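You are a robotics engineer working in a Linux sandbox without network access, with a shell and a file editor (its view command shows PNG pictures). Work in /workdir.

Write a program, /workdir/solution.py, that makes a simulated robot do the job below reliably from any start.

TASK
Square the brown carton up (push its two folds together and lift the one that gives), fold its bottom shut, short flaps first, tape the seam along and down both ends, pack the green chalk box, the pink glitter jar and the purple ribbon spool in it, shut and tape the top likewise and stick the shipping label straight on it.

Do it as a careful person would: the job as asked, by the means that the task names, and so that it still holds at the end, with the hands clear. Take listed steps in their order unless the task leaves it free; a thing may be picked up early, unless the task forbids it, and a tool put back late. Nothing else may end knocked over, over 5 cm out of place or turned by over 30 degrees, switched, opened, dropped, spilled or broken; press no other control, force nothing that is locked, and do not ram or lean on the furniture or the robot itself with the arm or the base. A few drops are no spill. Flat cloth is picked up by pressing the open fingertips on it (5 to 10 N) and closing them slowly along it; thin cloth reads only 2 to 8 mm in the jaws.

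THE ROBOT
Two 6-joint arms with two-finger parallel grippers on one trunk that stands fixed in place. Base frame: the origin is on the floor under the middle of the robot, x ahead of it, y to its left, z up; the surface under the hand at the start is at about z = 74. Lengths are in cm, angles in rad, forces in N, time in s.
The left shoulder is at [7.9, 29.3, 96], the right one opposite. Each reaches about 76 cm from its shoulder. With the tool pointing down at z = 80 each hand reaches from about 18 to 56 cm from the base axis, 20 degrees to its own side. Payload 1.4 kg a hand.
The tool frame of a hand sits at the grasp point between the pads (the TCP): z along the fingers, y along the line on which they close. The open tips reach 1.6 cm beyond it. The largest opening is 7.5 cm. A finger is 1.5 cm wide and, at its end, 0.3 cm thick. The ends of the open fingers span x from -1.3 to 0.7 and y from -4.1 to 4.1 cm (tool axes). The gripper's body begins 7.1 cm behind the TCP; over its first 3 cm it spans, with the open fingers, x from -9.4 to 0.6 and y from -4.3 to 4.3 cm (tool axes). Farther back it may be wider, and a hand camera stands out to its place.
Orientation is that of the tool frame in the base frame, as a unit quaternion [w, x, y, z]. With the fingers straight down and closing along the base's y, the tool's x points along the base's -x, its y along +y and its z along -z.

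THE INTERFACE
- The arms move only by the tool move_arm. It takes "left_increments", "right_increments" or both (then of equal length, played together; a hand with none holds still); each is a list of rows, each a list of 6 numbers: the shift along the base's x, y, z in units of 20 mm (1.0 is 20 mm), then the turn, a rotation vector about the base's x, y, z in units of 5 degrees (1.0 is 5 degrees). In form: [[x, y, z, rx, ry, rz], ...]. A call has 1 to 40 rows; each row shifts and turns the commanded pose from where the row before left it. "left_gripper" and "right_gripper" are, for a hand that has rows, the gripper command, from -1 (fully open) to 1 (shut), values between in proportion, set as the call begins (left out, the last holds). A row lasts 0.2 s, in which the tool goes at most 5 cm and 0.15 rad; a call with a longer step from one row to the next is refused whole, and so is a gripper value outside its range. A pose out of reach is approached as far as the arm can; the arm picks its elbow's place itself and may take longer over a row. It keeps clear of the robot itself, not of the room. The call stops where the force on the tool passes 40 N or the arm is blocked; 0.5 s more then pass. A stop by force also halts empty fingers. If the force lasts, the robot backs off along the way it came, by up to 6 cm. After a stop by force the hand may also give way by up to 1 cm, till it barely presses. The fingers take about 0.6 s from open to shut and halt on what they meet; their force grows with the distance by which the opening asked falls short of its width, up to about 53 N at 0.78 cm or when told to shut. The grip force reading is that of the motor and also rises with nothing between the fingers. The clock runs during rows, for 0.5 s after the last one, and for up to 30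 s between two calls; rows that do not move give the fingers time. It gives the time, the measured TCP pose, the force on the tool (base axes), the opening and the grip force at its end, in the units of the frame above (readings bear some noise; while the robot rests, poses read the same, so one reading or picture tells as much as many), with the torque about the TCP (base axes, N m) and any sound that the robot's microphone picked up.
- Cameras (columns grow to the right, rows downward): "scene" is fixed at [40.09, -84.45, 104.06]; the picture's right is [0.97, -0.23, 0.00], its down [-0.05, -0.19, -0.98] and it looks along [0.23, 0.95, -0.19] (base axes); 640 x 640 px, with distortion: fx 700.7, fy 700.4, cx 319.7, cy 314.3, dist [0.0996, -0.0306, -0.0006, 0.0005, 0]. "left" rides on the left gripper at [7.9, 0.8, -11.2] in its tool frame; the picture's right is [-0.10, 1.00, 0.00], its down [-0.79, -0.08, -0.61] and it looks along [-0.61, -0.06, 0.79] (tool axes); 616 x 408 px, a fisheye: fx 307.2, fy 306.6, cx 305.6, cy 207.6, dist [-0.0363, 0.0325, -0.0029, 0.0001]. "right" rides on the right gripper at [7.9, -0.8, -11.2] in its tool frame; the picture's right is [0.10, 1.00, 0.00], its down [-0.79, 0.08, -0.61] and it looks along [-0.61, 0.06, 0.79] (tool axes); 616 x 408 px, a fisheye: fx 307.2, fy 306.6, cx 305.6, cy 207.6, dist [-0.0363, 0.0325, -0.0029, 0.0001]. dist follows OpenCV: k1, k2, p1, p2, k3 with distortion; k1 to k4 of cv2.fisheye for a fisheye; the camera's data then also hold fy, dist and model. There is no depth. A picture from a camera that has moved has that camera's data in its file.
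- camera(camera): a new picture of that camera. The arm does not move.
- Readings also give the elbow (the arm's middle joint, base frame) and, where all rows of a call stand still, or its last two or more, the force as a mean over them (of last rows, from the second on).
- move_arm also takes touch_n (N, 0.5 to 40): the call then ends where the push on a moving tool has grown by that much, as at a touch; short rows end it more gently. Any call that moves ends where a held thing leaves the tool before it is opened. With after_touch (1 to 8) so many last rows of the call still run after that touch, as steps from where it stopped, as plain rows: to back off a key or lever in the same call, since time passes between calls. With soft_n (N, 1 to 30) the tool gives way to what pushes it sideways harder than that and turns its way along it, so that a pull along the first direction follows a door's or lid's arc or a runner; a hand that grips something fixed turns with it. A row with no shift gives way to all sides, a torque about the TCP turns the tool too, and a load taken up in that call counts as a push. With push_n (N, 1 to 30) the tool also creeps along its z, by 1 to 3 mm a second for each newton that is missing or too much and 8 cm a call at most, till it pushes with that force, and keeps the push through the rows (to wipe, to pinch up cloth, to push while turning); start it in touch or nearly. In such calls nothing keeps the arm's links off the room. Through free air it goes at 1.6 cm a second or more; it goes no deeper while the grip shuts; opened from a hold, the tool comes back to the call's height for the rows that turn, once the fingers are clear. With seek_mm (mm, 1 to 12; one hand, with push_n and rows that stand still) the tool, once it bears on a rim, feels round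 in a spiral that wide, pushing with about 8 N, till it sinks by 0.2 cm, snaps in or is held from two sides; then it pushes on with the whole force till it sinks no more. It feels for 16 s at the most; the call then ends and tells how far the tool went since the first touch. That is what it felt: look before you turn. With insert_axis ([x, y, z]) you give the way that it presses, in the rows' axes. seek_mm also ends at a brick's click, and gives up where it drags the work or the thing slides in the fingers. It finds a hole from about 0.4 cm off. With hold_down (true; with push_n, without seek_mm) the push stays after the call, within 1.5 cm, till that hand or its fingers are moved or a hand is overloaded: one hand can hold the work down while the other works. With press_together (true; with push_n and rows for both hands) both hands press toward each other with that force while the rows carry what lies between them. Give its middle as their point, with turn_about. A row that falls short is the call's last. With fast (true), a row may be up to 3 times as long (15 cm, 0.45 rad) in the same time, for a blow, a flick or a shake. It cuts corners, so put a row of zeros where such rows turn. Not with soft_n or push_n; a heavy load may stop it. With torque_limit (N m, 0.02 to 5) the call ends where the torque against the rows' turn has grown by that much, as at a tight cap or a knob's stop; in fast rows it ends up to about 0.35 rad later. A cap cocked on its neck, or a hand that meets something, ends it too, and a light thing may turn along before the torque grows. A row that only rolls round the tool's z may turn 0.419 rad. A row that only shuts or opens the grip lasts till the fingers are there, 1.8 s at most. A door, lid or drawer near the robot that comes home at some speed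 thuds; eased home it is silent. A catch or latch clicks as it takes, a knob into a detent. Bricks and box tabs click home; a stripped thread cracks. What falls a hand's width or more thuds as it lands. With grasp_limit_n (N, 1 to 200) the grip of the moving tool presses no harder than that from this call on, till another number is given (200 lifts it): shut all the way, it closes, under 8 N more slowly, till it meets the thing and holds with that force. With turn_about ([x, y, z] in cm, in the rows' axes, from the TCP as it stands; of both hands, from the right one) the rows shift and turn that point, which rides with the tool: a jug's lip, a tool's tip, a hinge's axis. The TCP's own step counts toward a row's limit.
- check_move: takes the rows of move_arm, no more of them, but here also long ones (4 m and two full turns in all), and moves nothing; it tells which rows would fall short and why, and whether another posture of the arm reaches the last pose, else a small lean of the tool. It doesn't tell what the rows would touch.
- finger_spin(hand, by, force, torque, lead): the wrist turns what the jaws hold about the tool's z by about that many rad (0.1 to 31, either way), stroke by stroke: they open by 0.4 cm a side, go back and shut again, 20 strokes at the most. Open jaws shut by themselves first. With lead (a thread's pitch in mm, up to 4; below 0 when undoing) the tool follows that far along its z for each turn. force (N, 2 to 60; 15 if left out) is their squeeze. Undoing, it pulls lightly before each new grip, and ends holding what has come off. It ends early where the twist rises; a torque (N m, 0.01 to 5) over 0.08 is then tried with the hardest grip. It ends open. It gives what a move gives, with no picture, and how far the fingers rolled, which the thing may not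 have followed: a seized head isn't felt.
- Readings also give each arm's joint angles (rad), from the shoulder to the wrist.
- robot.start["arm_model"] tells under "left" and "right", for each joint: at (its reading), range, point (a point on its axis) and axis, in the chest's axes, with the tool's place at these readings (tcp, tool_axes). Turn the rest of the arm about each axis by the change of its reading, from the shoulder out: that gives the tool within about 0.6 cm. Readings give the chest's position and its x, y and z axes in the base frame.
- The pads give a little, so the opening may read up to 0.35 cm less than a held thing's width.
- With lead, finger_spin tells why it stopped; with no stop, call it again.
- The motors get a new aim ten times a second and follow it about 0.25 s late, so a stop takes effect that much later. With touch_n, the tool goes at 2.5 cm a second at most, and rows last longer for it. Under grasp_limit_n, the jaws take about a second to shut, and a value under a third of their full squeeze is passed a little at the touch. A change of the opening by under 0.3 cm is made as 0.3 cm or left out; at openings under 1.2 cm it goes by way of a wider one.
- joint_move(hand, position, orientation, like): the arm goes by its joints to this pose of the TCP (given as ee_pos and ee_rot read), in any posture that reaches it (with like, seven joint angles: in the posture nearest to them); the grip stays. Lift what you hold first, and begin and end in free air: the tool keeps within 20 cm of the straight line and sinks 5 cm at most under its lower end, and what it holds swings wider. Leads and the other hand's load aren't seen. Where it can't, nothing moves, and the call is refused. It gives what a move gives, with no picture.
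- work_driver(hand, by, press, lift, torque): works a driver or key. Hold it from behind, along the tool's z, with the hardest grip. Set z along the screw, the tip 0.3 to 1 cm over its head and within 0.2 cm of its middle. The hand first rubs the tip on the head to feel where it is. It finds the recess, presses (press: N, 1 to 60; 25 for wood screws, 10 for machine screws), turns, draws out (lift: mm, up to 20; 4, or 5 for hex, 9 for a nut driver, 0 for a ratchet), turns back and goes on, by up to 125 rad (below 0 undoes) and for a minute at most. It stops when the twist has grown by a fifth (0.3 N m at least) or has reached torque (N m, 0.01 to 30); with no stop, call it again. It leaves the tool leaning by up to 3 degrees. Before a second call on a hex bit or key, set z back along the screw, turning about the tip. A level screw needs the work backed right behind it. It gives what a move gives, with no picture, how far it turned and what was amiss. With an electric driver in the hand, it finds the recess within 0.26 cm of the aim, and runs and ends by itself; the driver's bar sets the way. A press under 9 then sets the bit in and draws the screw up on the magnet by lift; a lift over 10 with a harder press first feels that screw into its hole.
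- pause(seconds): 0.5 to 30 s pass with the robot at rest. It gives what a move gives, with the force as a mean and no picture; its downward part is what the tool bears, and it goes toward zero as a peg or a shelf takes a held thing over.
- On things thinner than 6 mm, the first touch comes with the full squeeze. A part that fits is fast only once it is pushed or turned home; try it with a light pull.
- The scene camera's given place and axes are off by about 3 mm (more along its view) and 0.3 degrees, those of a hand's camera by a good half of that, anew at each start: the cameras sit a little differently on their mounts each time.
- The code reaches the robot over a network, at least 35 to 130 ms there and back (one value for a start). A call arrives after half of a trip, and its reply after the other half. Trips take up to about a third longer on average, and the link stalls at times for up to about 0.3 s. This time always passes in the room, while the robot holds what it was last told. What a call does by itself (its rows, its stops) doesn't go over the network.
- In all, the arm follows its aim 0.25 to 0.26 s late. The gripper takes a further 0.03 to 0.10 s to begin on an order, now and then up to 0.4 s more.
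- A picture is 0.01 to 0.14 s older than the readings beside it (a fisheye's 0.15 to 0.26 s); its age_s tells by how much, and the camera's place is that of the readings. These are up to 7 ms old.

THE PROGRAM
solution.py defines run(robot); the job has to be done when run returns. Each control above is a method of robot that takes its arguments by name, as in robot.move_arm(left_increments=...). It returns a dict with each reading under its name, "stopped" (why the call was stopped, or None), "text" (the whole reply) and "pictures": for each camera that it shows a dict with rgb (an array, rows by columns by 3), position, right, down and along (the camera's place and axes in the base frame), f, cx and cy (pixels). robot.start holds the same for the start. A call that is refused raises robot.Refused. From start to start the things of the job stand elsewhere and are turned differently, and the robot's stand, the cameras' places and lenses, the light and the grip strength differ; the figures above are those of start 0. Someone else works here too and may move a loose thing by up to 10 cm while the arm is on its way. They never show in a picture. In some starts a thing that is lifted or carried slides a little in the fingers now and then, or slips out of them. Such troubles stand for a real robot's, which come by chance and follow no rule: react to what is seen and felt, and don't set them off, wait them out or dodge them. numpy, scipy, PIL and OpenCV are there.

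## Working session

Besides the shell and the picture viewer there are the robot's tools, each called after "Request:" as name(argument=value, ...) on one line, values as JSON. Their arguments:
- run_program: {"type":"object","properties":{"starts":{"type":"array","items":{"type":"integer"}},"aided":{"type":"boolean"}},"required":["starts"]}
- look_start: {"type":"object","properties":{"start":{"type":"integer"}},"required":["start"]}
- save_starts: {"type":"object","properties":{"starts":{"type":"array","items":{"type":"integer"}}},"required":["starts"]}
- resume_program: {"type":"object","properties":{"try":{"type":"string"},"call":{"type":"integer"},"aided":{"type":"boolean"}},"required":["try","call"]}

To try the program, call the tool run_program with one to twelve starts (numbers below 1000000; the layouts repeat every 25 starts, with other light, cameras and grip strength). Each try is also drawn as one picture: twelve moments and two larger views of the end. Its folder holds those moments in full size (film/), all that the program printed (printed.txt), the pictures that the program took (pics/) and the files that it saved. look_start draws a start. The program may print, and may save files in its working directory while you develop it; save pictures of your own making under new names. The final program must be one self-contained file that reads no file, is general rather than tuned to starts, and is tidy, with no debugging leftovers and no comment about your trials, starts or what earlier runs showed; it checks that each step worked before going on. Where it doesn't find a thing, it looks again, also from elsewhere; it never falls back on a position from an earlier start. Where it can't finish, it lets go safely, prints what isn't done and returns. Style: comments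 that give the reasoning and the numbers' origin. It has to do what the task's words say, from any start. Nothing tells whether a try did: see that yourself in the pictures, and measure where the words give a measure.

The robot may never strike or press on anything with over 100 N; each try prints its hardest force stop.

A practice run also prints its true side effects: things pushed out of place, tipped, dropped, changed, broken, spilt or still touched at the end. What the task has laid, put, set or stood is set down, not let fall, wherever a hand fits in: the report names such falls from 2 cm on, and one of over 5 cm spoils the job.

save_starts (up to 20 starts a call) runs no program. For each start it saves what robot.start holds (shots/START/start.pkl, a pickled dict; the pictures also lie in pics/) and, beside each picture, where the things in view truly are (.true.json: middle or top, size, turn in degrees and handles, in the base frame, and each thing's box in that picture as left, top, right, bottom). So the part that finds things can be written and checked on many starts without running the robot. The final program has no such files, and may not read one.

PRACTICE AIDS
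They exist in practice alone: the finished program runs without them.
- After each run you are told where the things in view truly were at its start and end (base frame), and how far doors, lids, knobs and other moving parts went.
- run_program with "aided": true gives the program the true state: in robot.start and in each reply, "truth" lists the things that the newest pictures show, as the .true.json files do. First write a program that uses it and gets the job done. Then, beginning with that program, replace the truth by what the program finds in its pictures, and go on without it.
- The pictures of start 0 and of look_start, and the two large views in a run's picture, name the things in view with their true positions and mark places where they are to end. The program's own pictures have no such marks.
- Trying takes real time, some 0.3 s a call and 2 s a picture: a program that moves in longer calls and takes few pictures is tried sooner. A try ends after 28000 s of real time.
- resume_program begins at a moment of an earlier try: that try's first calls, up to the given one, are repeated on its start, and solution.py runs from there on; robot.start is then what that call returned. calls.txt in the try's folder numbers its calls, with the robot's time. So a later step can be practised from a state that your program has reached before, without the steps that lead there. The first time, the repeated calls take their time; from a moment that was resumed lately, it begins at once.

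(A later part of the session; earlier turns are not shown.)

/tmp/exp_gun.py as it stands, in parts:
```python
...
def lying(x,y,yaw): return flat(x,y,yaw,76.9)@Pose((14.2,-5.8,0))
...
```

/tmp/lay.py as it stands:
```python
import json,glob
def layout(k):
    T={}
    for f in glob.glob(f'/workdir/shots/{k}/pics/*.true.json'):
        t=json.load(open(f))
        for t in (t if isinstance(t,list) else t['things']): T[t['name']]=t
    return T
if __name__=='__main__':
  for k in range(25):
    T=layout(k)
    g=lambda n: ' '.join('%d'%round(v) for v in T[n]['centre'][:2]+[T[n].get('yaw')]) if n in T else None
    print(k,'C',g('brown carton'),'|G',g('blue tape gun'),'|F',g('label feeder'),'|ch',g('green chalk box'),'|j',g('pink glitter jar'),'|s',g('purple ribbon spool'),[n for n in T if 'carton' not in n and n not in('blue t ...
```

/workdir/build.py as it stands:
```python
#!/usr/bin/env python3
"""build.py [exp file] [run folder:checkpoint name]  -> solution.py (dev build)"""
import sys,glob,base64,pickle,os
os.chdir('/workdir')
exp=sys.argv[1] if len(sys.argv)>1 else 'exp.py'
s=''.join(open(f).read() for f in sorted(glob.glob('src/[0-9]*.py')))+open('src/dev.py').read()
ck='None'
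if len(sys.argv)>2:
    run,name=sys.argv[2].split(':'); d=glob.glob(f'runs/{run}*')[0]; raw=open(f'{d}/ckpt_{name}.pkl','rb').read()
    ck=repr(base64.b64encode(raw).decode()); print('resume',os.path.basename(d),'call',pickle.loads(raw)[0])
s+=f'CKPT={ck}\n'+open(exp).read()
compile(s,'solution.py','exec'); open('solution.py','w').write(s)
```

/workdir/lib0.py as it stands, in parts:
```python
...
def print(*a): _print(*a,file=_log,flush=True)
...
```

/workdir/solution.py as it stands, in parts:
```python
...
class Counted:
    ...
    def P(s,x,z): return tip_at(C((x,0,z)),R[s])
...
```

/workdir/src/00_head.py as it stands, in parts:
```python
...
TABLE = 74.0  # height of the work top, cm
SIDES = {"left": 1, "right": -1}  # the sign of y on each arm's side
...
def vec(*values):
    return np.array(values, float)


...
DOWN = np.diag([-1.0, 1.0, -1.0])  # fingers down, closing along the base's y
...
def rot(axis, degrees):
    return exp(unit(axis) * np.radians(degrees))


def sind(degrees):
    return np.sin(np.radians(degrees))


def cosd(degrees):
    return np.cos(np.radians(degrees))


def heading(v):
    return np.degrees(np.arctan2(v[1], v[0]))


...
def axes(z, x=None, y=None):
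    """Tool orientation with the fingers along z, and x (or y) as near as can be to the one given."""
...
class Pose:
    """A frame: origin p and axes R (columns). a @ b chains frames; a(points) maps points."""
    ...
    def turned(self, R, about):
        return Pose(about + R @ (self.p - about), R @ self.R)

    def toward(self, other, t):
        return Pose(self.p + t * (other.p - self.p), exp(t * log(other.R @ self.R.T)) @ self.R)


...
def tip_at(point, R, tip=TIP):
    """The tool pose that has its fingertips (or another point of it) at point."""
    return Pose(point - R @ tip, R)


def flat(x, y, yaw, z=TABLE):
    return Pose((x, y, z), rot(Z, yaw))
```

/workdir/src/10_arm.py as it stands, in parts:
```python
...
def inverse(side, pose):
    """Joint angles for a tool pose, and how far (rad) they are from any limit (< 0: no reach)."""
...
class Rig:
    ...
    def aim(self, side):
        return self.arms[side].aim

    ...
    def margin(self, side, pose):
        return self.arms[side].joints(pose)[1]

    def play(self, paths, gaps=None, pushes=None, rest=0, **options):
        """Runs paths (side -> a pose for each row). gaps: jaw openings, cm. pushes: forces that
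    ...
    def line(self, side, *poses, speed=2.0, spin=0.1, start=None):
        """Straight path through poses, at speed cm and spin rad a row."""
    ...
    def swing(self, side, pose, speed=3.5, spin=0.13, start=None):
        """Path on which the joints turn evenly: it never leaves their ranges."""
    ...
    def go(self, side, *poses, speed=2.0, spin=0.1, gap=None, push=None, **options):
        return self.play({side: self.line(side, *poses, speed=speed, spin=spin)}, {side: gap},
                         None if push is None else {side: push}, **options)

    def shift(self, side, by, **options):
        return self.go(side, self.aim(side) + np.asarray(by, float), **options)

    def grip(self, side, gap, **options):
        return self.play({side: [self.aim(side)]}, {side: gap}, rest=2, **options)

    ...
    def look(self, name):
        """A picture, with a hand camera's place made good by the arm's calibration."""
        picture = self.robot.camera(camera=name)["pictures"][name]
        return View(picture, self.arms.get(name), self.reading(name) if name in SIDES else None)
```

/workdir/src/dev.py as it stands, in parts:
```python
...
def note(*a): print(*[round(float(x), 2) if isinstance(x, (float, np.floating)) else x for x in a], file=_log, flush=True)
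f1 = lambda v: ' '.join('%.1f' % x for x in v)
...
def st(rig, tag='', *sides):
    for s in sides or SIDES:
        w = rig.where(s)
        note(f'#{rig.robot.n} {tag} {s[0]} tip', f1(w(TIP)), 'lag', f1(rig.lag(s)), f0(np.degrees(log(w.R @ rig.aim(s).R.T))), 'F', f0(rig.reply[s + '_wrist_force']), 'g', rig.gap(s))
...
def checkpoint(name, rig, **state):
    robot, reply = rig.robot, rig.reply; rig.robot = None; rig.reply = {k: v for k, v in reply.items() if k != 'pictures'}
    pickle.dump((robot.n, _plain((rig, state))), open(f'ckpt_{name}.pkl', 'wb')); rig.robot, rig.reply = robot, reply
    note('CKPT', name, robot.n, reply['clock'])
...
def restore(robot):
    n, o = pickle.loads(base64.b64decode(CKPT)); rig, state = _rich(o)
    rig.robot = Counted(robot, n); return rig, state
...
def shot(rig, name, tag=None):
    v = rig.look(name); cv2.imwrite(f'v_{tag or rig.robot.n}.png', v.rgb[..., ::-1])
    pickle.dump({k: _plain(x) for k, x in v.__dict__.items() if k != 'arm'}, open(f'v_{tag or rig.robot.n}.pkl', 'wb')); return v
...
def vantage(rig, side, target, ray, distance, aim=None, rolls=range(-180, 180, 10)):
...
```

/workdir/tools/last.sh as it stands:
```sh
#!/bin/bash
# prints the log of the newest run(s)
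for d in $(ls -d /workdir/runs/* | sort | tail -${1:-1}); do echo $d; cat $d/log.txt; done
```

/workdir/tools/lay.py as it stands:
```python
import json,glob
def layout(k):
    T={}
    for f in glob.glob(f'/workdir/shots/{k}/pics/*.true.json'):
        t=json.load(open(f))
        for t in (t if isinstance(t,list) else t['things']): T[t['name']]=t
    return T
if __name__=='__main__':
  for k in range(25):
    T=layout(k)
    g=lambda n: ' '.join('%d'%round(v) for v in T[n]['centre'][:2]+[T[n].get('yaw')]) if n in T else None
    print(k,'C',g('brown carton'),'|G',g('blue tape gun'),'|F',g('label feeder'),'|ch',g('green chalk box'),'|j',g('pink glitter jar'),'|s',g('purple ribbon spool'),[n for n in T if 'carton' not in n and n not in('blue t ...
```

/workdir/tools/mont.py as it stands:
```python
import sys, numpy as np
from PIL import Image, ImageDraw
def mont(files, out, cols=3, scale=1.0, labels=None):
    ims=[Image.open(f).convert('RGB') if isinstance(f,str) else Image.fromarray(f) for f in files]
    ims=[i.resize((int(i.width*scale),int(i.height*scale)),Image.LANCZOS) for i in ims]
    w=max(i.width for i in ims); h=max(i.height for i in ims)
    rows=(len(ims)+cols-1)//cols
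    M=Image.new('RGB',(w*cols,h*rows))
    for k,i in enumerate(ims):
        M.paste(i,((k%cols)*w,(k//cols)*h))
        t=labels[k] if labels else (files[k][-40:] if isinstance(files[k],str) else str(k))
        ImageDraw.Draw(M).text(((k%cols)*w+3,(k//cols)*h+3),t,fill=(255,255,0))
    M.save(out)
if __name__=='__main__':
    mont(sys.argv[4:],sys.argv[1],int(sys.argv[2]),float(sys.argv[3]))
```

```bash
cd /workdir
cat >> src/dev.py <<'EOF'
PIV={'front bottom flap':(0,-7.15,-5.1),'back bottom flap':(0,7.15,-5.1),'front top flap':(0,-7.15,5.1),'back top flap':(0,7.15,5.1),
     'right bottom flap':(-10.17,0,-4.7),'left bottom flap':(10.17,0,-4.7),'right top flap':(-10.17,0,4.7),'left top flap':(10.17,0,4.7)}
OFFSET=vec(0.8,-0.45,0)
def true_box(rig, offset=None):
    T=rig.robot.truth; k=[n for n in PIV if n in T]; A=[PIV[n] for n in k]; B=[T[n]['pivot'] for n in k]
    for n,p in (('brown carton',(0,-7.15,0)),('back wall',(0,7.15,0)),('right wall',(-10.17,0,0)),('left wall',(10.17,0,0))):
        if n in T: A.append(p); B.append(T[n]['centre'])
    A,B=np.array(A,float),np.array(B,float)
    R=Rotation.align_vectors(B-B.mean(0),A-A.mean(0))[0].as_matrix()
    return Pose(B.mean(0)-R@A.mean(0)+(OFFSET if offset is None else offset),R)
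def showbox(rig,tag='',cam=None):
    if cam: rig.look(cam)
    b=true_box(rig); T=rig.robot.truth
    note(f'  #{rig.robot.n} {tag} box',f1(b.p),'yaw %.0f'%heading(b.R[:,0]),'z',f1(b.R[:,2]*10),' '.join(sorted(k[0] + {'w': 'W', 'b': 'B', 't': 'T'}[k.split()[1][0]] + '=%d' % round(v['now']) for k, v in T.items() if 'now' in v and len(k.split()) > 1 and k.split()[1][0] in 'wbt' and k[:5] not in ('left ','back ') or (k[:5] in ('left ','back ') and 'flap' in k))))
    return b
EOF
cat > src/40_box.py <<'EOF'


# ---------------------------------------------------------------- the squared carton
# Frame: origin in the middle of its body, x along the seams and toward the left arm.

HALF = vec(10.35, 7.33, 5.28)  # half of the shut carton's outer size
FLAP = 7.0
OPEN_HALF = 5.1 + FLAP  # from the middle to the edge of a long flap that stands open


def clasp(side, splay, pitch, place):
    """Tool pose (in a level frame like the carton's) with both open fingertips on an end wall.
    The fingers are splay degrees off the wall's normal, toward ahead (pitch 0) or down (90)."""
    g = SIDES[side]
    lean = vec(0, -cosd(pitch), -sind(pitch))
    return tip_at(place + g * HALF[0] * X, axes(-g * X * cosd(splay) + lean * sind(splay), x=lean))


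def tumble(start, end, turn, corners, t):
    """The carton at part t of its way from start to end (level frames), turned about its x by
    t * turn degrees and lifted so that its corners clear the table by up to 2 cm."""
    pose = start.toward(end, t) @ Pose(R=rot(X, -turn * t))
    clear = 2.0 * min(1, 5 * t, 5 * (1 - t))
    return pose + (TABLE + clear - pose(corners)[:, 2].min()) * Z


def carry(rig, start, end, turn, low, high, place, gap=6.0, squeeze=6.0):
    corners = np.array([(0, y, z) for y in (low[0], high[0]) for z in (low[1], high[1])])
    way = [tumble(start, end, turn, corners, t) for t in np.linspace(0, 1, 31)]

    def worth(choice):
        return min(rig.margin(side, pose @ clasp(side, *choice, place)) for side in SIDES for pose in way[::5])

    choice = max(((splay, pitch) for splay in (25, 30, 35) for pitch in range(10, 95, 5)), key=worth)
    note('carry', choice, worth(choice))
    hold = {side: clasp(side, *choice, place) for side in SIDES}

    def at(side, pose, out=0.0, up=0.0):
        return pose @ (hold[side] + SIDES[side] * out * X) + up * Z

    def inward(pose):
        return {side: -g * squeeze * pose.R[:, 0] for side, g in SIDES.items()}

    gaps = dict.fromkeys(SIDES, gap)
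    rig.play({side: rig.swing(side, at(side, way[0], 4, 10)) for side in SIDES}, gaps)
    rig.play({side: rig.line(side, at(side, way[0], 2)) for side in SIDES})
    rig.play({side: rig.line(side, at(side, way[0], -0.5), speed=0.5) for side in SIDES}); st(rig,'touch')
    rig.play({side: [at(side, way[0])] * 3 for side in SIDES}, pushes=inward(way[0])); st(rig,'squeeze'); showbox(rig)
    rig.play({side: [at(side, pose) for pose in way[1:16]] for side in SIDES}, pushes=inward(way[15])); st(rig,'half'); showbox(rig,'','scene')
    rig.play({side: [at(side, pose) for pose in way[16:]] for side in SIDES}, pushes=inward(way[-1])); st(rig,'end'); showbox(rig)
    rig.play({side: [at(side, way[-1])] * 3 for side in SIDES}, pushes=dict.fromkeys(SIDES, np.zeros(3)))
    rig.play({side: rig.line(side, at(side, way[-1], 3), speed=0.7) for side in SIDES})
    return way[-1]
EOF
cat > exp.py <<'EOF'
def run(robot):
    rig,S=restore(robot)
    b=showbox(rig,'','scene')
    rig.shift('right',(0,-4,8))
    q=vantage(rig,'right',vec(70,-24,86),vec(0.75,0.1,-0.6),24); rig.play({'right':rig.swing('right',q)},rest=2); shot(rig,'right','leaf')
    rig.play({'right':rig.swing('right',Pose((40,-30,102),rot(Y,-30)@DOWN))})
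    start=flat(*b.p[:2],heading(b.R[:,0]),b.p[2]); end=flat(45,-8,85)
    B=carry(rig,start,end,-90,(-OPEN_HALF,-HALF[1]),(OPEN_HALF,HALF[1]),vec(0,0,1.5))
    note(B.p,B.R)
    showbox(rig,'stood','scene')
    checkpoint('stood',rig)
EOF
python3 - <<'EOF'
exec(open('/workdir/tools/dev.py').read())
s=flat(43,-4,78,81.3); e=flat(45,-8,85)
c=np.array([(0,y,z) for y in(-12,12) for z in(-7.3,7.3)])
for turn in (90,-90):
    p=tumble(s,e,turn,c,1); print(turn,'near end goes to',p((0,12,0)), 'was', s((0,12,0)), (p@clasp('left',30,20,vec(0,0,0))).R[:,2])
EOF
```

```text
90 near end goes to [45. -8. 74.] was [31.26 -1.51 81.3 ] [ 0.09 -0.88  0.47]
-90 near end goes to [45. -8. 98.] was [31.26 -1.51 81.3 ] [-0.25 -0.85 -0.47]
```

```bash
cd /workdir; sed -i 's/rot(X, -turn \* t)/rot(X, turn * t)/' src/40_box.py; sed -i 's/end,-90,/end,90,/' exp.py; ./build.py exp.py 025:tube
```

```text
resume 025_start8 call 80
```

Request:
resume_program(try="025_start8", call=80, aided=true)

```text
start 8: the program ran to its end; ended at 164 s after 15 calls; force stops 0; side effects: none; picture: runs/026_start8/film.png
truly, at the start (base frame, cm): brown carton middle [47.0, -15.0, 74.2], turned -90.0 degrees; green chalk box middle [43.2, 24.5, 75.2], turned 86.0 degrees; brown carton inside top [42.5, -15.0, 81.3], turned -90.0 degrees; pink glitter jar middle [36.2, 15.4, 75.8], turned -156.0 degrees; purple ribbon spool middle [64.9, 1.5, 75.4], turned -24.0 degrees; shipping label middle [58.8, 12.5, 81.5], turned -90.0 degrees; brown carton left bottom flap middle [38.8, -12.0, 74.8], turned to 0.0 degrees (shut 90.0, open 0.0); brown carton front bottom flap middle [38.4, -15.0, 74.2], turned to 0.0 degrees (shut 90.0, open 0.0); brown carton left wall middle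 [47.0, -12.0, 74.8], turned to 2.0 degrees (shut 90.0, open 0.0); brown carton back bottom flap middle [38.4, -29.0, 75.1], turned to 0.0 degrees (shut 90.0, open 0.0); brown carton back wall middle [47.0, -29.0, 75.1], turned to 178.0 degrees (shut 90.0, open 0.0); brown carton left top flap middle [55.2, -12.0, 74.8], turned to 0.0 degrees (shut 90.0, open 0.0); label feeder middle [62.1, 12.5, 77.7], turned -90.0 degrees; brown carton front top flap middle [55.6, -15.0, 74.2], turned to 0.0 degrees (shut 90.0, open 0.0); brown carton back top flap middle [55.6, -29.0, 75.1], turned to 0.0 degrees (shut 90.0, open 0.0)
truly, at the end (base frame, cm): brown carton middle [44.0, -1.3, 74.2], turned -99.0 degrees; green chalk box middle [43.2, 24.5, 75.2], turned 86.0 degrees; brown carton inside top [39.6, -0.6, 81.4], turned -99.0 degrees; pink glitter jar middle [36.2, 15.4, 75.8], turned -156.0 degrees; purple ribbon spool middle [64.9, 1.5, 75.4], turned -24.0 degrees; shipping label middle [58.8, 12.5, 81.5], turned -90.0 degrees; brown carton left top flap middle [53.1, 3.9, 80.4], turned to 4.5 degrees (shut 90.0, open 0.0); brown carton left wall middle [45.0, 5.4, 80.6], turned to 60.7 degrees (shut 90.0, open 0.0); brown carton right top flap middle [50.1, -16.1, 80.3], turned to -1.4 degrees (shut 90.0, open 0.0); brown carton right wall middle [41.9, -14.7, 80.4], turned to 60.7 degrees (shut 90.0, open 0.0); brown carton left bottom flap middle [36.9, 6.6, 80.6], turned to 0.0 degrees (shut 90.0, open 0.0); brown carton back top flap middle [51.5, -9.4, 86.7], turned to 1.6 degrees (shut 90.0, open 0.0); brown carton front top flap middle [52.6, -2.6, 74.2], turned to -0.2 degrees (shut 90.0, open 0.0); brown carton back wall middle [43.0, -8.1, 86.8],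 turned to 119.3 degrees (shut 90.0, open 0.0); label feeder middle [62.1, 12.5, 77.7], turned -90.0 degrees; brown carton right bottom flap middle [33.8, -13.5, 80.4], turned to 0.0 degrees (shut 90.0, open 0.0)
truly, parts that move: brown carton left bottom flap turns from 90 (shut) to 0 (open) degrees: 0 at the start, 0 to 0 on the way, 0 at the end; brown carton front bottom flap turns from 90 (shut) to 0 (open) degrees: 0 at the start, 0 to 1.5 on the way, 1.1 at the end; brown carton left wall turns from 90 (shut) to 0 (open) degrees: 2 at the start, 2 to 135 on the way, 60.7 at the end; brown carton back bottom flap turns from 90 (shut) to 0 (open) degrees: 0 at the start, 0 to 0 on the way, 0 at the end; brown carton back wall turns from 90 (shut) to 0 (open) degrees: 178 at the start, 45 to 178 on the way, 119.3 at the end; brown carton left top flap turns from 90 (shut) to 0 (open) degrees: 0 at the start, 0 to 19.5 on the way, 4.5 at the end; brown carton front top flap turns from 90 (shut) to 0 (open) degrees: 0 at the start, -0.2 to 0.6 on the way, -0.2 at the end; brown carton back top flap turns from 90 (shut) to 0 (open) degrees: 0 at the start, -13 to 1.6 on the way, 1.6 at the end
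```

```bash
cd /workdir; tools/last.sh
```

```text
/workdir/runs/026_start8
  #81  box 43.4 -4.4 81.4 yaw 78 z 9.8 -2.0 -0.0 bB=0 bT=-1 fT=0 lB=0 lT=6 rB=0 rT=0 rW=88
carry (30, 30) -0.09
  !! margin 86 right -0.08 [ 0.1   0.68  2.88 -1.62  0.76 -1.43]
  !! margin 87 right -0.09 [ 0.17  0.69  2.86 -1.62  0.83 -1.4 ]
#88 touch l tip 45.5 5.9 82.4 lag 0.1 0.7 -0.5 (-1 0 1) F (-1 3 2) g 6.04
#88 touch r tip 40.6 -14.7 80.1 lag -0.7 -0.7 -2.7 (-2 6 -1) F (-1 -3 0) g 6.03
  !! margin 88 right -0.09 [ 0.19  0.69  2.86 -1.62  0.85 -1.39]
#89 squeeze l tip 45.0 5.7 82.4 lag -0.5 0.0 -0.5 (-1 1 0) F (2 5 -1) g 6.04
#89 squeeze r tip 39.9 -14.7 80.0 lag -1.4 -0.1 -2.9 (-1 7 0) F (-2 -5 -6) g 6.03
  #89  box 44.2 -5.0 81.6 yaw 85 z 10.0 -0.8 -0.1 bB=0 bT=-1 fB=1 fT=0 lB=0 lT=6 rB=0 rT=0 rW=86
#90 half l tip 45.4 2.0 91.6 lag -1.3 -1.9 0.8 (-4 0 -3) F (-2 2 0) g 6.04
#90 half r tip 43.3 -14.7 91.8 lag -0.4 1.9 1.0 (3 -1 4) F (0 1 0) g 6.03
  #91  box 44.2 -4.1 81.1 yaw 81 z 9.9 -1.6 -0.0 bB=0 bT=-1 fB=1 lB=0 lT=6 rB=0 rT=0 rW=74
  !! margin 91 left -0.07 [ 0.29  1.27  0.5   1.61  0.44 -1.14]
  !! margin 91 right -0.01 [-0.06  0.97  1.13  1.54  0.47 -1.59]
#92 end l tip 47.7 -0.5 87.9 lag 0.3 -2.7 1.8 (-7 -3 0) F (2 -1 2) g 6.04
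#92 end r tip 46.4 -16.7 89.2 lag 0.8 1.7 3.1 (5 -2 -2) F (-8 1 7) g 5.99
  #92  box 44.5 -4.3 80.9 yaw 82 z 9.9 -1.4 -0.1 bB=0 bT=0 fT=1 lB=0 lT=6 rB=0 rT=0 rW=69
  !! margin 92 left -0.07 [ 0.29  1.27  0.5   1.61  0.44 -1.14]
  !! margin 92 right -0.01 [-0.06  0.97  1.13  1.54  0.47 -1.59]
  !! margin 93 left -0.23 [ 0.23  1.32  0.41  1.77  0.46 -1.27]
  !! margin 93 right -0.12 [-0.14  1.01  1.08  1.66  0.51 -1.71]
[45.  -8.  86.1] [[ 0.09 -0.    1.  ]
 [ 1.    0.   -0.09]
 [ 0.    1.    0.  ]]
  #95 stood box 44.3 -5.1 80.5 yaw 81 z 9.9 -1.5 -0.0 bT=2 fT=0 lB=0 lT=4 rB=0 rT=-1 rW=61
CKPT stood 95 163.8
```

```bash
cd /workdir; ls runs/026_start8/film runs/026_start8/pics; python3 tools/mont.py view/a.png 3 0.66 $(ls runs/026_start8/film/*.png | sed -n '4,9p')
```

```text
runs/026_start8/film:
00_109s.png
01_115s.png
02_122s.png
03_129s.png
04_135s.png
05_135s.png
06_135s.png
07_143s.png
08_152s.png
09_157s.png
10_164s.png
11_164s.png

runs/026_start8/pics:
106_scene.json
106_scene.png
107_scene.json
107_scene.png
110_right.json
110_right.png
119_scene.json
119_scene.png
123_scene.json
123_scene.png
```

View /workdir/view/a.png

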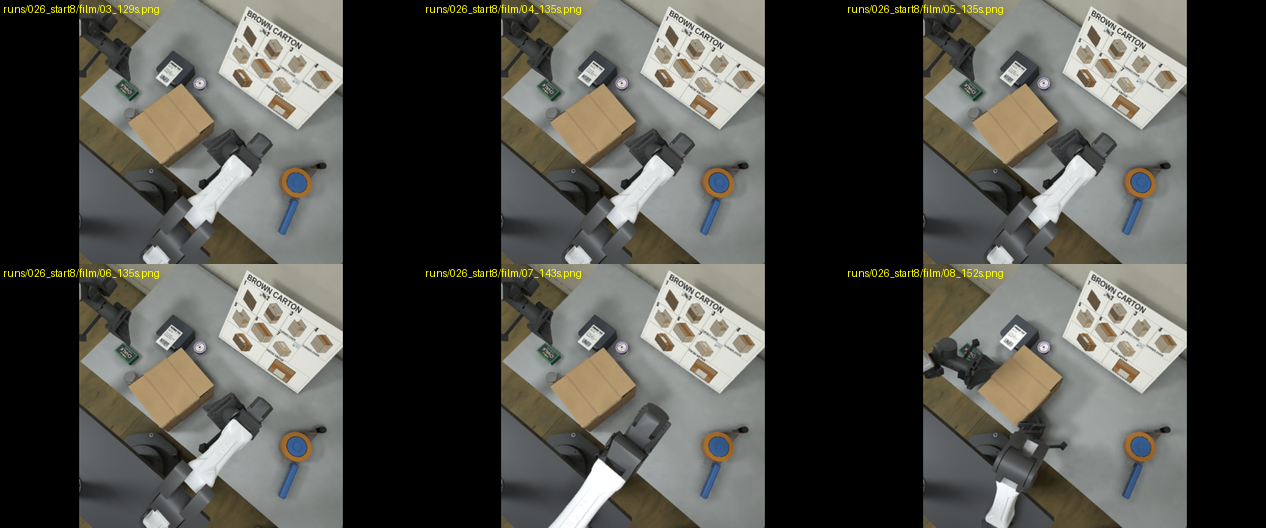

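View /workdir/runs/026_start8/v_leaf.png

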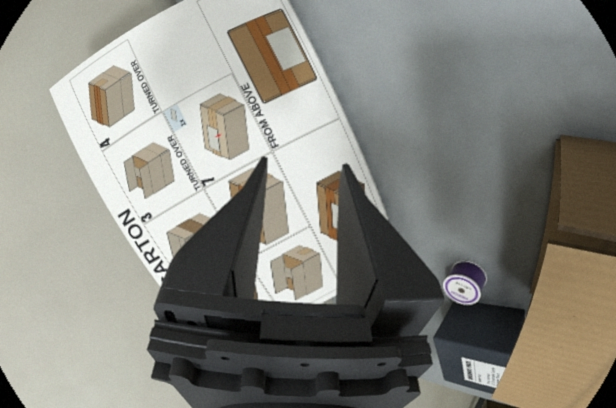

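```bash
cd /workdir; cat > exp.py <<'EOF'
def run(robot):
    rig,S=restore(robot)
    b=showbox(rig,'','scene')
    rig.shift('right',(0,-4,8))
    B=flat(*b.p[:2],heading(b.R[:,0]),b.p[2])
    for splay,pitch in ((25,80),):
        hold={s:clasp(s,splay,pitch,vec(0,0,1.5)) for s in SIDES}
        at=lambda s,P,out=0,up=0: P@(hold[s]+SIDES[s]*out*X)+up*Z
        rig.play({s:rig.swing(s,at(s,B,4,10)) for s in SIDES},dict.fromkeys(SIDES,6))
        rig.play({s:rig.line(s,at(s,B,2)) for s in SIDES}); st(rig,'near')
        rig.play({s:rig.line(s,at(s,B,-0.5),speed=0.5) for s in SIDES}); st(rig,'touch'); showbox(rig)
        rig.play({s:[at(s,B)]*3 for s in SIDES},pushes={s:-g*6*B.R[:,0] for s,g in SIDES.items()},rest=1); st(rig,'squeeze'); showbox(rig); shot(rig,'left'); rig.look('scene')
        for k in (1,2,4):
            rig.play({s:rig.line(s,at(s,B,0,k),speed=0.5) for s in SIDES}); st(rig,'up'); showbox(rig)
        shot(rig,'left')
EOF
./build.py exp.py 025:tube
```

```text
resume 025_start8 call 80
```

Request:
resume_program(try="025_start8", call=80, aided=true)

```text
start 8: the program ran to its end; ended at 149 s after 12 calls; force stops 0; side effects: prize carton right is still touched; prize carton left is still touched; picture: runs/027_start8/film.png
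truly, at the start (base frame, cm): brown carton middle [47.0, -15.0, 74.2], turned -90.0 degrees; green chalk box middle [43.2, 24.5, 75.2], turned 86.0 degrees; brown carton inside top [42.5, -15.0, 81.3], turned -90.0 degrees; pink glitter jar middle [36.2, 15.4, 75.8], turned -156.0 degrees; purple ribbon spool middle [64.9, 1.5, 75.4], turned -24.0 degrees; shipping label middle [58.8, 12.5, 81.5], turned -90.0 degrees; brown carton left bottom flap middle [38.8, -12.0, 74.8], turned to 0.0 degrees (shut 90.0, open 0.0); brown carton front bottom flap middle [38.4, -15.0, 74.2], turned to 0.0 degrees (shut 90.0, open 0.0); brown carton left wall middle [47.0, -12.0, 74.8], turned to 2.0 degrees (shut 90.0, open 0.0); brown carton back bottom flap middle [38.4, -29.0, 75.1], turned to 0.0 degrees (shut 90.0, open 0.0); brown carton back wall middle [47.0, -29.0, 75.1], turned to 178.0 degrees (shut 90.0, open 0.0); brown carton left top flap middle [55.2, -12.0, 74.8], turned to 0.0 degrees (shut 90.0, open 0.0); label feeder middle [62.1, 12.5, 77.7], turned -90.0 degrees; brown carton front top flap middle [55.6, -15.0, 74.2], turned to 0.0 degrees (shut 90.0, open 0.0); brown carton back top flap middle [55.6, -29.0, 75.1], turned to 0.0 degrees (shut 90.0, open 0.0)
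truly, at the end (base frame, cm): brown carton middle [43.3, -2.0, 77.6], turned -96.0 degrees; green chalk box middle [43.2, 24.5, 75.2], turned 86.0 degrees; brown carton inside top [39.1, 1.0, 84.4], turned -96.0 degrees; pink glitter jar middle [36.2, 15.4, 75.8], turned -156.0 degrees; purple ribbon spool middle [64.9, 1.5, 75.4], turned -24.0 degrees; shipping label middle [58.8, 12.5, 81.5], turned -90.0 degrees; brown carton right wall middle [42.0, -13.2, 88.0], turned to 55.0 degrees (shut 90.0, open 0.0); brown carton right bottom flap middle [33.9, -12.3, 88.0], turned to 0.0 degrees (shut 90.0, open 0.0); brown carton left wall middle [44.1, 5.8, 81.2], turned to 55.0 degrees (shut 90.0, open 0.0); brown carton left bottom flap middle [35.9, 6.7, 81.2], turned to 0.0 degrees (shut 90.0, open 0.0); brown carton right top flap middle [50.2, -14.1, 88.0], turned to -0.0 degrees (shut 90.0, open 0.0); brown carton back wall middle [42.9, -5.4, 91.5], turned to 125.0 degrees (shut 90.0, open 0.0); brown carton left top flap middle [52.2, 4.6, 81.1], turned to 6.0 degrees (shut 90.0, open 0.0); brown carton back bottom flap middle [34.3, -4.5, 91.5], turned to 0.0 degrees (shut 90.0, open 0.0); brown carton back top flap middle [51.5, -6.3, 91.6], turned to -1.3 degrees (shut 90.0, open 0.0); brown carton front bottom flap middle [34.7, -1.1, 77.7], turned to 1.3 degrees (shut 90.0, open 0.0)
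truly, parts that move: brown carton left bottom flap turns from 90 (shut) to 0 (open) degrees: 0 at the start, 0 to 0 on the way, 0 at the end; brown carton front bottom flap turns from 90 (shut) to 0 (open) degrees: 0 at the start, 0 to 1.3 on the way, 1.3 at the end; brown carton left wall turns from 90 (shut) to 0 (open) degrees: 2 at the start, 2 to 88.3 on the way, 55 at the end; brown carton back bottom flap turns from 90 (shut) to 0 (open) degrees: 0 at the start, 0 to 0 on the way, 0 at the end; brown carton back wall turns from 90 (shut) to 0 (open) degrees: 178 at the start, 91.7 to 178 on the way, 125 at the end; brown carton left top flap turns from 90 (shut) to 0 (open) degrees: 0 at the start, 0 to 6.4 on the way, 6 at the end; brown carton front top flap turns from 90 (shut) to 0 (open) degrees: 0 at the start, -1.2 to 0.5 on the way, -1.2 at the end; brown carton back top flap turns from 90 (shut) to 0 (open) degrees: 0 at the start, -1.3 to 0 on the way, -1.3 at the end
```

```bash
cd /workdir; tools/last.sh; d=$(ls -d runs/* | tail -1); python3 tools/mont.py view/a.png 3 0.7 $d/v_*.png $(ls $d/pics/*scene.png | tail -1)
```

```text
/workdir/runs/027_start8
  #81  box 43.4 -4.4 81.4 yaw 78 z 9.8 -2.0 0.0 bB=0 bT=-1 fB=1 fT=0 lB=0 lT=6 rB=0 rT=0 rW=88
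#84 near l tip 45.8 8.1 82.4 lag -0.1 0.4 -0.5 (0 0 1) F (1 0 3) g 6.04
#84 near r tip 40.8 -16.5 82.7 lag -0.1 -0.0 -0.2 (0 0 0) F (1 -1 3) g 6.03
#85 touch l tip 45.4 5.9 82.2 lag -0.0 0.7 -0.7 (0 0 2) F (4 2 -1) g 6.04
#85 touch r tip 41.3 -14.8 82.2 lag -0.1 -0.7 -0.7 (-1 1 -1) F (1 -5 3) g 6.03
  #85  box 43.2 -4.7 81.4 yaw 80 z 9.8 -1.8 -0.0 bB=0 bT=-1 fB=1 fT=0 lB=0 lT=6 rB=0 rT=0 rW=85
#86 squeeze l tip 44.6 4.9 83.1 lag -0.9 -0.8 0.2 (-2 1 -1) F (-3 3 0) g 6.04
#86 squeeze r tip 40.7 -14.0 82.8 lag -0.6 0.5 -0.1 (0 0 2) F (-1 -2 -3) g 6.03
  #86  box 43.3 -5.2 83.3 yaw 82 z 9.9 -1.4 0.0 bB=0 bT=-1 fB=1 fT=-1 lB=0 lT=6 rB=0 rT=0 rW=61
#89 up l tip 44.6 4.5 84.4 lag -0.9 -1.3 0.5 (-4 0 -1) F (1 2 -2) g 6.04
#89 up r tip 41.2 -13.6 84.5 lag -0.0 0.9 0.6 (1 -2 2) F (0 -1 -4) g 6.03
  #89  box 43.6 -4.7 84.1 yaw 83 z 9.9 -1.2 0.0 bB=0 bT=-1 fB=1 fT=-1 lB=0 lT=6 rB=0 rT=0 rW=55
#90 up l tip 44.7 4.4 85.4 lag -0.8 -1.3 0.6 (-4 0 -1) F (4 2 -2) g 6.04
#90 up r tip 41.2 -13.6 85.5 lag -0.0 1.0 0.6 (2 -2 2) F (0 -1 -2) g 6.03
  #90  box 43.8 -4.5 84.3 yaw 84 z 9.9 -1.1 0.0 bB=0 bT=-1 fB=1 fT=-1 lB=0 lT=6 rB=0 rT=0 rW=55
#91 up l tip 44.5 4.4 87.3 lag -1.0 -1.3 0.4 (-4 0 -1) F (1 2 -3) g 6.04
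#91 up r tip 41.1 -13.5 87.6 lag -0.1 1.0 0.8 (2 -2 3) F (0 -1 -2) g 6.03
  #91  box 43.8 -4.4 84.6 yaw 83 z 9.9 -1.3 -0.1 bB=0 bT=-1 fB=1 lB=0 lT=6 rB=0 rT=0 rW=55
```

View /workdir/view/a.png

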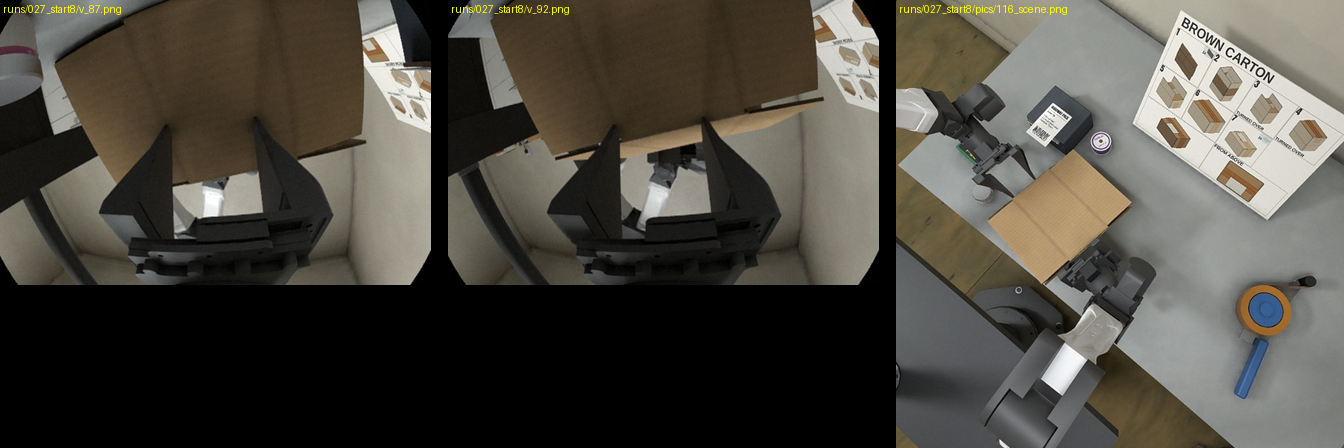

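```bash
cd /workdir
cat > /tmp/q.py <<'EOF'
exec(open('/workdir/tools/dev.py').read())
def pinch(side,p,alpha,pitch,opt,yaw=0):
    g=SIDES[side]; d=vec(cosd(pitch),0,-sind(pitch)); z=-g*Y*cosd(alpha)+d*sind(alpha)
    return Pose(p,rot(Z,yaw)@axes(z,y=opt*np.cross(d,Y)))
for side in SIDES:
 for opt in (1,-1):
  for alpha in (30,45,60,75):
    out=[]
    for x0,x1,y in ((44,44,-5),(47,44,-15),(50,46,-15),(47,44,-25)):
        a=[p for p in range(-10,60,5) if min(inverse(side,P)[1] for P0 in [pinch(side,vec(x0-10,y,88.5),alpha,p,opt)] for P in (P0,P0+-4*P0.R[:,2]))>0.08]
        b=[p for p in range(50,120,5) if min(inverse(side,P)[1] for P0 in [pinch(side,vec(x1+7.15,y,97),alpha,p,opt)] for P in (P0,P0+-3*P0.R[:,2]))>0.08]
        out.append((min(a,default=None),max(b,default=None)))
    print(side,opt,alpha,out)
EOF
python3 /tmp/q.py
```

```text
left 1 30 [(25, 100), (10, 85), (10, 75), (-5, 55)]
left 1 45 [(15, 85), (5, 65), (5, 60), (-10, None)]
left 1 60 [(10, 70), (0, 55), (0, 50), (-10, None)]
left 1 75 [(5, 60), (0, None), (-5, None), (-10, None)]
left -1 30 [(25, None), (10, None), (5, None), (-5, None)]
left -1 45 [(20, 50), (10, None), (10, None), (-5, None)]
left -1 60 [(15, None), (5, None), (5, None), (-5, None)]
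left -1 75 [(10, None), (5, None), (5, None), (-5, None)]
right 1 30 [(30, 110), (20, 90), (15, 90), (15, 70)]
right 1 45 [(30, 100), (20, 90), (20, 85), (15, 80)]
right 1 60 [(35, 90), (35, 85), (25, 85), (20, 80)]
right 1 75 [(None, 80), (35, 85), (30, 80), (35, 80)]
right -1 30 [(40, 100), (30, 90), (20, 85), (None, None)]
right -1 45 [(35, 90), (35, 85), (30, 85), (None, 80)]
right -1 60 [(15, 80), (35, 85), (30, 80), (35, 80)]
right -1 75 [(10, 75), (25, 80), (20, 75), (35, 80)]
```

```bash
cd /workdir; cat >> src/40_box.py <<'EOF'


def pinch(pitch, splay=40):
    """Right tool pose, in the lying carton's frame, that pinches the upper bottom flap 4.5 cm
    from its crease. The fingers come in aslant from the right, where the wrist has room."""
    lean = vec(0, -cosd(pitch), -sind(pitch))
    return Pose(vec(-1.5, 5.1, 7.15) - 4.5 * lean, axes(X * cosd(splay) + lean * sind(splay), y=np.cross(lean, X)))


def stand_up(rig, lying, place):
    r = "right"
    corners = np.array([(0, y, z) for y in (-OPEN_HALF, OPEN_HALF) for z in (-HALF[1], HALF[1])])
    first = lying @ pinch(30) + -1.8 * Z
    back = -lying.R[:, 1]
    rig.play({r: rig.swing(r, first + (-5 * back + 8 * Z))}, {r: 5.5})
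    rig.go(r, first + -5 * back, first, speed=1.2); st(rig,'in',r); showbox(rig)
    rig.go(r, first + 2.3 * Z, speed=0.5, gap=0, rest=1); st(rig,'shut',r); showbox(rig)
    way = []
    for t in np.linspace(0, 1, 25):
        way.append(tumble(lying, place, 90, corners, t) @ pinch(30 * (1 - t) ** 2 - 5 * t))
    rig.play({r: way[1:12]}); st(rig,'half',r); showbox(rig)
    rig.play({r: way[12:21]}); st(rig,'most',r); showbox(rig,'','scene')
    rig.play({r: way[21:]}); st(rig,'end',r); showbox(rig)
    rig.grip(r, 3); showbox(rig)
    rig.shift(r, 5 * Z, speed=1)
EOF
cat > exp.py <<'EOF'
def run(robot):
    rig,S=restore(robot)
    b=showbox(rig,'','scene')
    rig.shift('right',(0,-4,8))
    start=flat(*b.p[:2],heading(b.R[:,0]),b.p[2]); end=flat(45,-6,90)
    stand_up(rig,start,end)
    rig.shift('right',(-3,-10,3))
    showbox(rig,'stood','scene')
    checkpoint('stood',rig)
EOF
./build.py exp.py 025:tube
```

```text
resume 025_start8 call 80
```

Request:
resume_program(try="025_start8", call=80, aided=true)

```text
start 8: the program ran to its end; ended at 156 s after 13 calls; force stops 0; side effects: none; picture: runs/028_start8/film.png
truly, at the start (base frame, cm): brown carton middle [47.0, -15.0, 74.2], turned -90.0 degrees; green chalk box middle [43.2, 24.5, 75.2], turned 86.0 degrees; brown carton inside top [42.5, -15.0, 81.3], turned -90.0 degrees; pink glitter jar middle [36.2, 15.4, 75.8], turned -156.0 degrees; purple ribbon spool middle [64.9, 1.5, 75.4], turned -24.0 degrees; shipping label middle [58.8, 12.5, 81.5], turned -90.0 degrees; brown carton left bottom flap middle [38.8, -12.0, 74.8], turned to 0.0 degrees (shut 90.0, open 0.0); brown carton front bottom flap middle [38.4, -15.0, 74.2], turned to 0.0 degrees (shut 90.0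, open 0.0); brown carton left wall middle [47.0, -12.0, 74.8], turned to 2.0 degrees (shut 90.0, open 0.0); brown carton back bottom flap middle [38.4, -29.0, 75.1], turned to 0.0 degrees (shut 90.0, open 0.0); brown carton back wall middle [47.0, -29.0, 75.1], turned to 178.0 degrees (shut 90.0, open 0.0); brown carton left top flap middle [55.2, -12.0, 74.8], turned to 0.0 degrees (shut 90.0, open 0.0); label feeder middle [62.1, 12.5, 77.7], turned -90.0 degrees; brown carton front top flap middle [55.6, -15.0, 74.2], turned to 0.0 degrees (shut 90.0, open 0.0); brown carton back top flap middle [55.6, -29.0, 75.1], turned to 0.0 degrees (shut 90.0, open 0.0)
truly, at the end (base frame, cm): brown carton middle [42.9, 3.8, 88.1], turned -95.0 degrees; green chalk box middle [43.2, 24.5, 75.2], turned 86.0 degrees; brown carton inside top [48.2, 1.3, 94.2], turned -95.0 degrees; pink glitter jar middle [36.2, 15.4, 75.8], turned -156.0 degrees; purple ribbon spool middle [64.9, 1.5, 75.4], turned -24.0 degrees; shipping label middle [59.3, 12.5, 83.5], turned -90.0 degrees; brown carton left top flap middle [52.5, 12.1, 85.0], turned to 6.8 degrees (shut 90.0, open 0.0); brown carton right bottom flap middle [45.7, -11.3, 93.6], turned to 1.4 degrees (shut 90.0, open 0.0); brown carton left wall middle [50.0, 10.1, 92.6], turned to 71.5 degrees (shut 90.0, open 0.0); brown carton back bottom flap middle [52.6, -5.1, 98.3], turned to 1.5 degrees (shut 90.0, open 0.0); brown carton front top flap middle [45.7, 6.2, 80.3], turned to 0.3 degrees (shut 90.0, open 0.0); brown carton left bottom flap middle [47.4, 7.8, 100.1], turned to 0.0 degrees (shut 90.0, open 0.0); brown carton right wall middle [48.3, -9.1, 86.1], turned to 71.5 degrees (shut 90.0, open 0.0); brown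 carton back wall middle [55.4, -2.7, 90.5], turned to 108.5 degrees (shut 90.0, open 0.0); label feeder middle [62.1, 12.5, 77.7], turned -90.0 degrees; brown carton front bottom flap middle [40.2, 1.4, 96.0], turned to 1.1 degrees (shut 90.0, open 0.0)
truly, parts that move: brown carton left bottom flap turns from 90 (shut) to 0 (open) degrees: 0 at the start, 0 to 0 on the way, 0 at the end; brown carton front bottom flap turns from 90 (shut) to 0 (open) degrees: 0 at the start, 0 to 1.3 on the way, 1.1 at the end; brown carton left wall turns from 90 (shut) to 0 (open) degrees: 2 at the start, 2 to 96.6 on the way, 71.5 at the end; brown carton back bottom flap turns from 90 (shut) to 0 (open) degrees: 0 at the start, -3.4 to 5.8 on the way, 1.5 at the end; brown carton back wall turns from 90 (shut) to 0 (open) degrees: 178 at the start, 83.4 to 178 on the way, 108.5 at the end; brown carton left top flap turns from 90 (shut) to 0 (open) degrees: 0 at the start, 0 to 9.7 on the way, 6.8 at the end; brown carton front top flap turns from 90 (shut) to 0 (open) degrees: 0 at the start, 0 to 2.1 on the way, 0.3 at the end; brown carton back top flap turns from 90 (shut) to 0 (open) degrees: 0 at the start, -3.2 to 0 on the way, -3.2 at the end
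```

```bash
cd /workdir; tools/last.sh; d=$(ls -d runs/* | tail -1); python3 tools/mont.py view/a.png 2 0.7 $(ls $d/pics/*scene.png | tail -2)
```

```text
/workdir/runs/028_start8
  #81  box 43.4 -4.4 81.4 yaw 78 z 9.8 -2.0 0.0 bB=0 bT=-1 fB=1 fT=0 lB=0 lT=6 rB=0 rT=0 rW=88
#84 in r tip 35.5 -3.1 88.1 lag 0.0 0.0 -0.3 (-1 0 0) F (-4 1 3) g 5.53
  #84  box 45.6 -3.8 81.4 yaw 85 z 10.0 -1.0 -0.0 bB=0 bT=-1 fB=1 fT=0 lB=0 lT=6 rB=0 rT=0 rW=88
#85 shut r tip 35.6 -3.1 91.1 lag 0.2 0.0 0.4 (0 -1 0) F (-2 -1 -1) g 0.42
  #85  box 46.0 -3.3 82.5 yaw 87 z 9.9 -0.4 -1.0 bB=-3 bT=-1 fB=1 fT=2 lB=0 lT=6 rB=1 rT=0 rW=90
#86 half r tip 42.9 -5.4 100.7 lag 0.2 -0.1 -0.1 (-1 -1 0) F (-1 1 1) g 0.29
  #86  box 47.3 -4.0 87.9 yaw 91 z 7.9 0.8 -6.1 bB=-1 bT=-1 fB=1 lB=0 lT=6 rB=1 rT=0 rW=90
#87 most r tip 50.7 -6.3 102.6 lag 1.5 -0.1 3.4 (1 -8 0) F (-5 -1 5) g 0.27
  #88  box 51.0 -4.5 89.4 yaw 95 z 5.5 1.7 -8.2 bB=-1 bT=-1 fB=1 lB=0 lT=6 rB=2 rW=92
#89 end r tip 54.8 -6.9 102.7 lag 2.9 -0.6 8.1 (4 -16 0) F (-2 -2 16) g 0.25
  #89  box 53.0 -4.9 89.9 yaw 97 z 4.1 2.5 -8.8 bB=0 bT=-1 fB=1 lB=0 lT=7 rB=2 rW=97
  #90  box 51.0 -0.5 89.5 yaw 83 z 2.5 3.5 -9.0 bB=6 bT=-3 fB=1 fT=1 lB=0 lT=10 rB=1 rW=78
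  #93 stood box 49.9 0.3 89.3 yaw 79 z 3.1 2.9 -9.0 bB=2 fB=1 fT=0 lB=0 lT=7 rB=1 rW=72
CKPT stood 93 156.3
```

View /workdir/view/a.png

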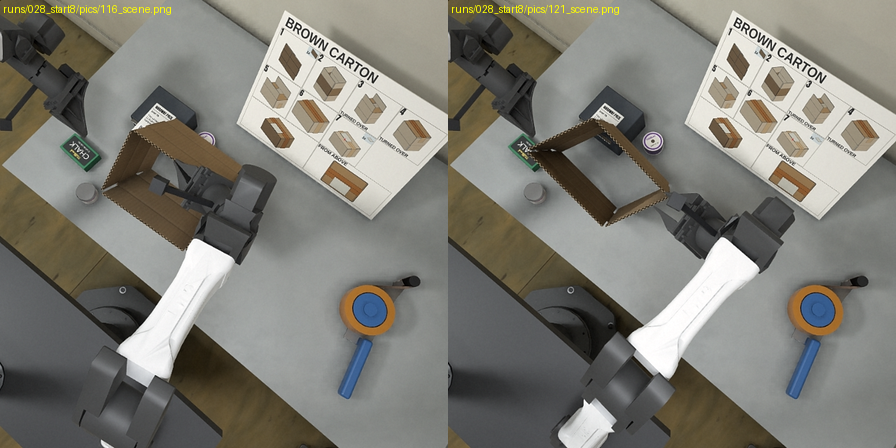

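```bash
cd /workdir; python3 - <<'EOF'
s=open('src/40_box.py').read()
s=s[:s.index('def pinch(')]
s+='''def pinch(pitch, splay, flip):
    """Tool pose, in the lying carton's frame, that pinches the upper bottom flap halfway along,
    the fingers pitch degrees off the flap's plane and splay degrees off the crease."""
    lean = vec(0, -cosd(pitch), -sind(pitch))
    return Pose(vec(0, 5.1, 7.15) - 3.5 * lean, axes(X * cosd(splay) + lean * sind(splay), y=flip * np.cross(lean, X)))


def stand_up(rig, lying, place):
    r = "right"
    stood = place @ Pose(R=rot(X, 90)) + OPEN_HALF * Z
    foot = place(vec(0, HALF[1], 0))

    def tilted(angle):
        return stood.turned(rot(place.R[:, 0], angle - 90), foot)

    def fits(pose):
        return rig.margin(r, pose) > 0.06

    options = []
    for splay, flip in ((55, -1), (65, -1), (75, -1), (85, -1), (80, 1), (90, 1)):
        low = next((p for p in range(10, 50, 3) if fits(lying @ pinch(p, splay, flip) + (4 * lying.R[:, 1] - 1.8 * Z))), 90)
        high = next((p for p in range(90, 50, -2) if fits(tilted(p) @ pinch(0, splay, flip) + 4 * Z) and fits(stood @ pinch(p - 90, splay, flip) + 4 * Z)), 0)
        options.append((2 * high - low, low, high, splay, flip))
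    _, low, high, *grasp = max(options)
    note(options)
    first = lying @ pinch(low, *grasp)
    near = 5 * lying.R[:, 1]
    level = (0.6 - 3.5 * sind(low)) * Z
    rig.play({r: rig.swing(r, first + (near + 8 * Z))}, {r: 6.0})
    rig.go(r, first + (near + level), first + level, speed=1.2); st(rig,'in',r); showbox(rig)
    rig.go(r, first + 1.0 * Z, speed=0.6, gap=0, rest=1); st(rig,'shut',r); showbox(rig)
    corners = np.array([(0, y, z) for y in (-OPEN_HALF, OPEN_HALF) for z in (-HALF[1], HALF[1])])
    way, end = [], tilted(high)
    for t in np.linspace(0, 1, 21)[1:]:
        pose = lying.toward(end, t)
        pose += (TABLE + 4.0 * min(1, 2 * t) - pose(corners)[:, 2].min()) * Z
        way.append(pose @ pinch(low * max(0, 1 - 1.5 * t) ** 1.5, *grasp))
    rig.play({r: way[:10]}); st(rig,'half',r); showbox(rig)
    rig.play({r: way[10:]}); st(rig,'most',r); showbox(rig,'','scene')
    rig.go(r, end @ pinch(0, *grasp), speed=0.7); st(rig,'foot',r); showbox(rig)
    rig.go(r, stood @ pinch(high - 90, *grasp), speed=0.7); st(rig,'end',r); showbox(rig)
    rig.grip(r, 4); showbox(rig)
    rig.shift(r, -7 * rig.aim(r).R[:, 2], speed=1)
'''
open('src/40_box.py','w').write(s)
EOF
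sed -i 's/end=flat(45,-6,90)/end=flat(44,-9,90)/' exp.py; ./build.py exp.py 025:tube
```

```text
resume 025_start8 call 80
```

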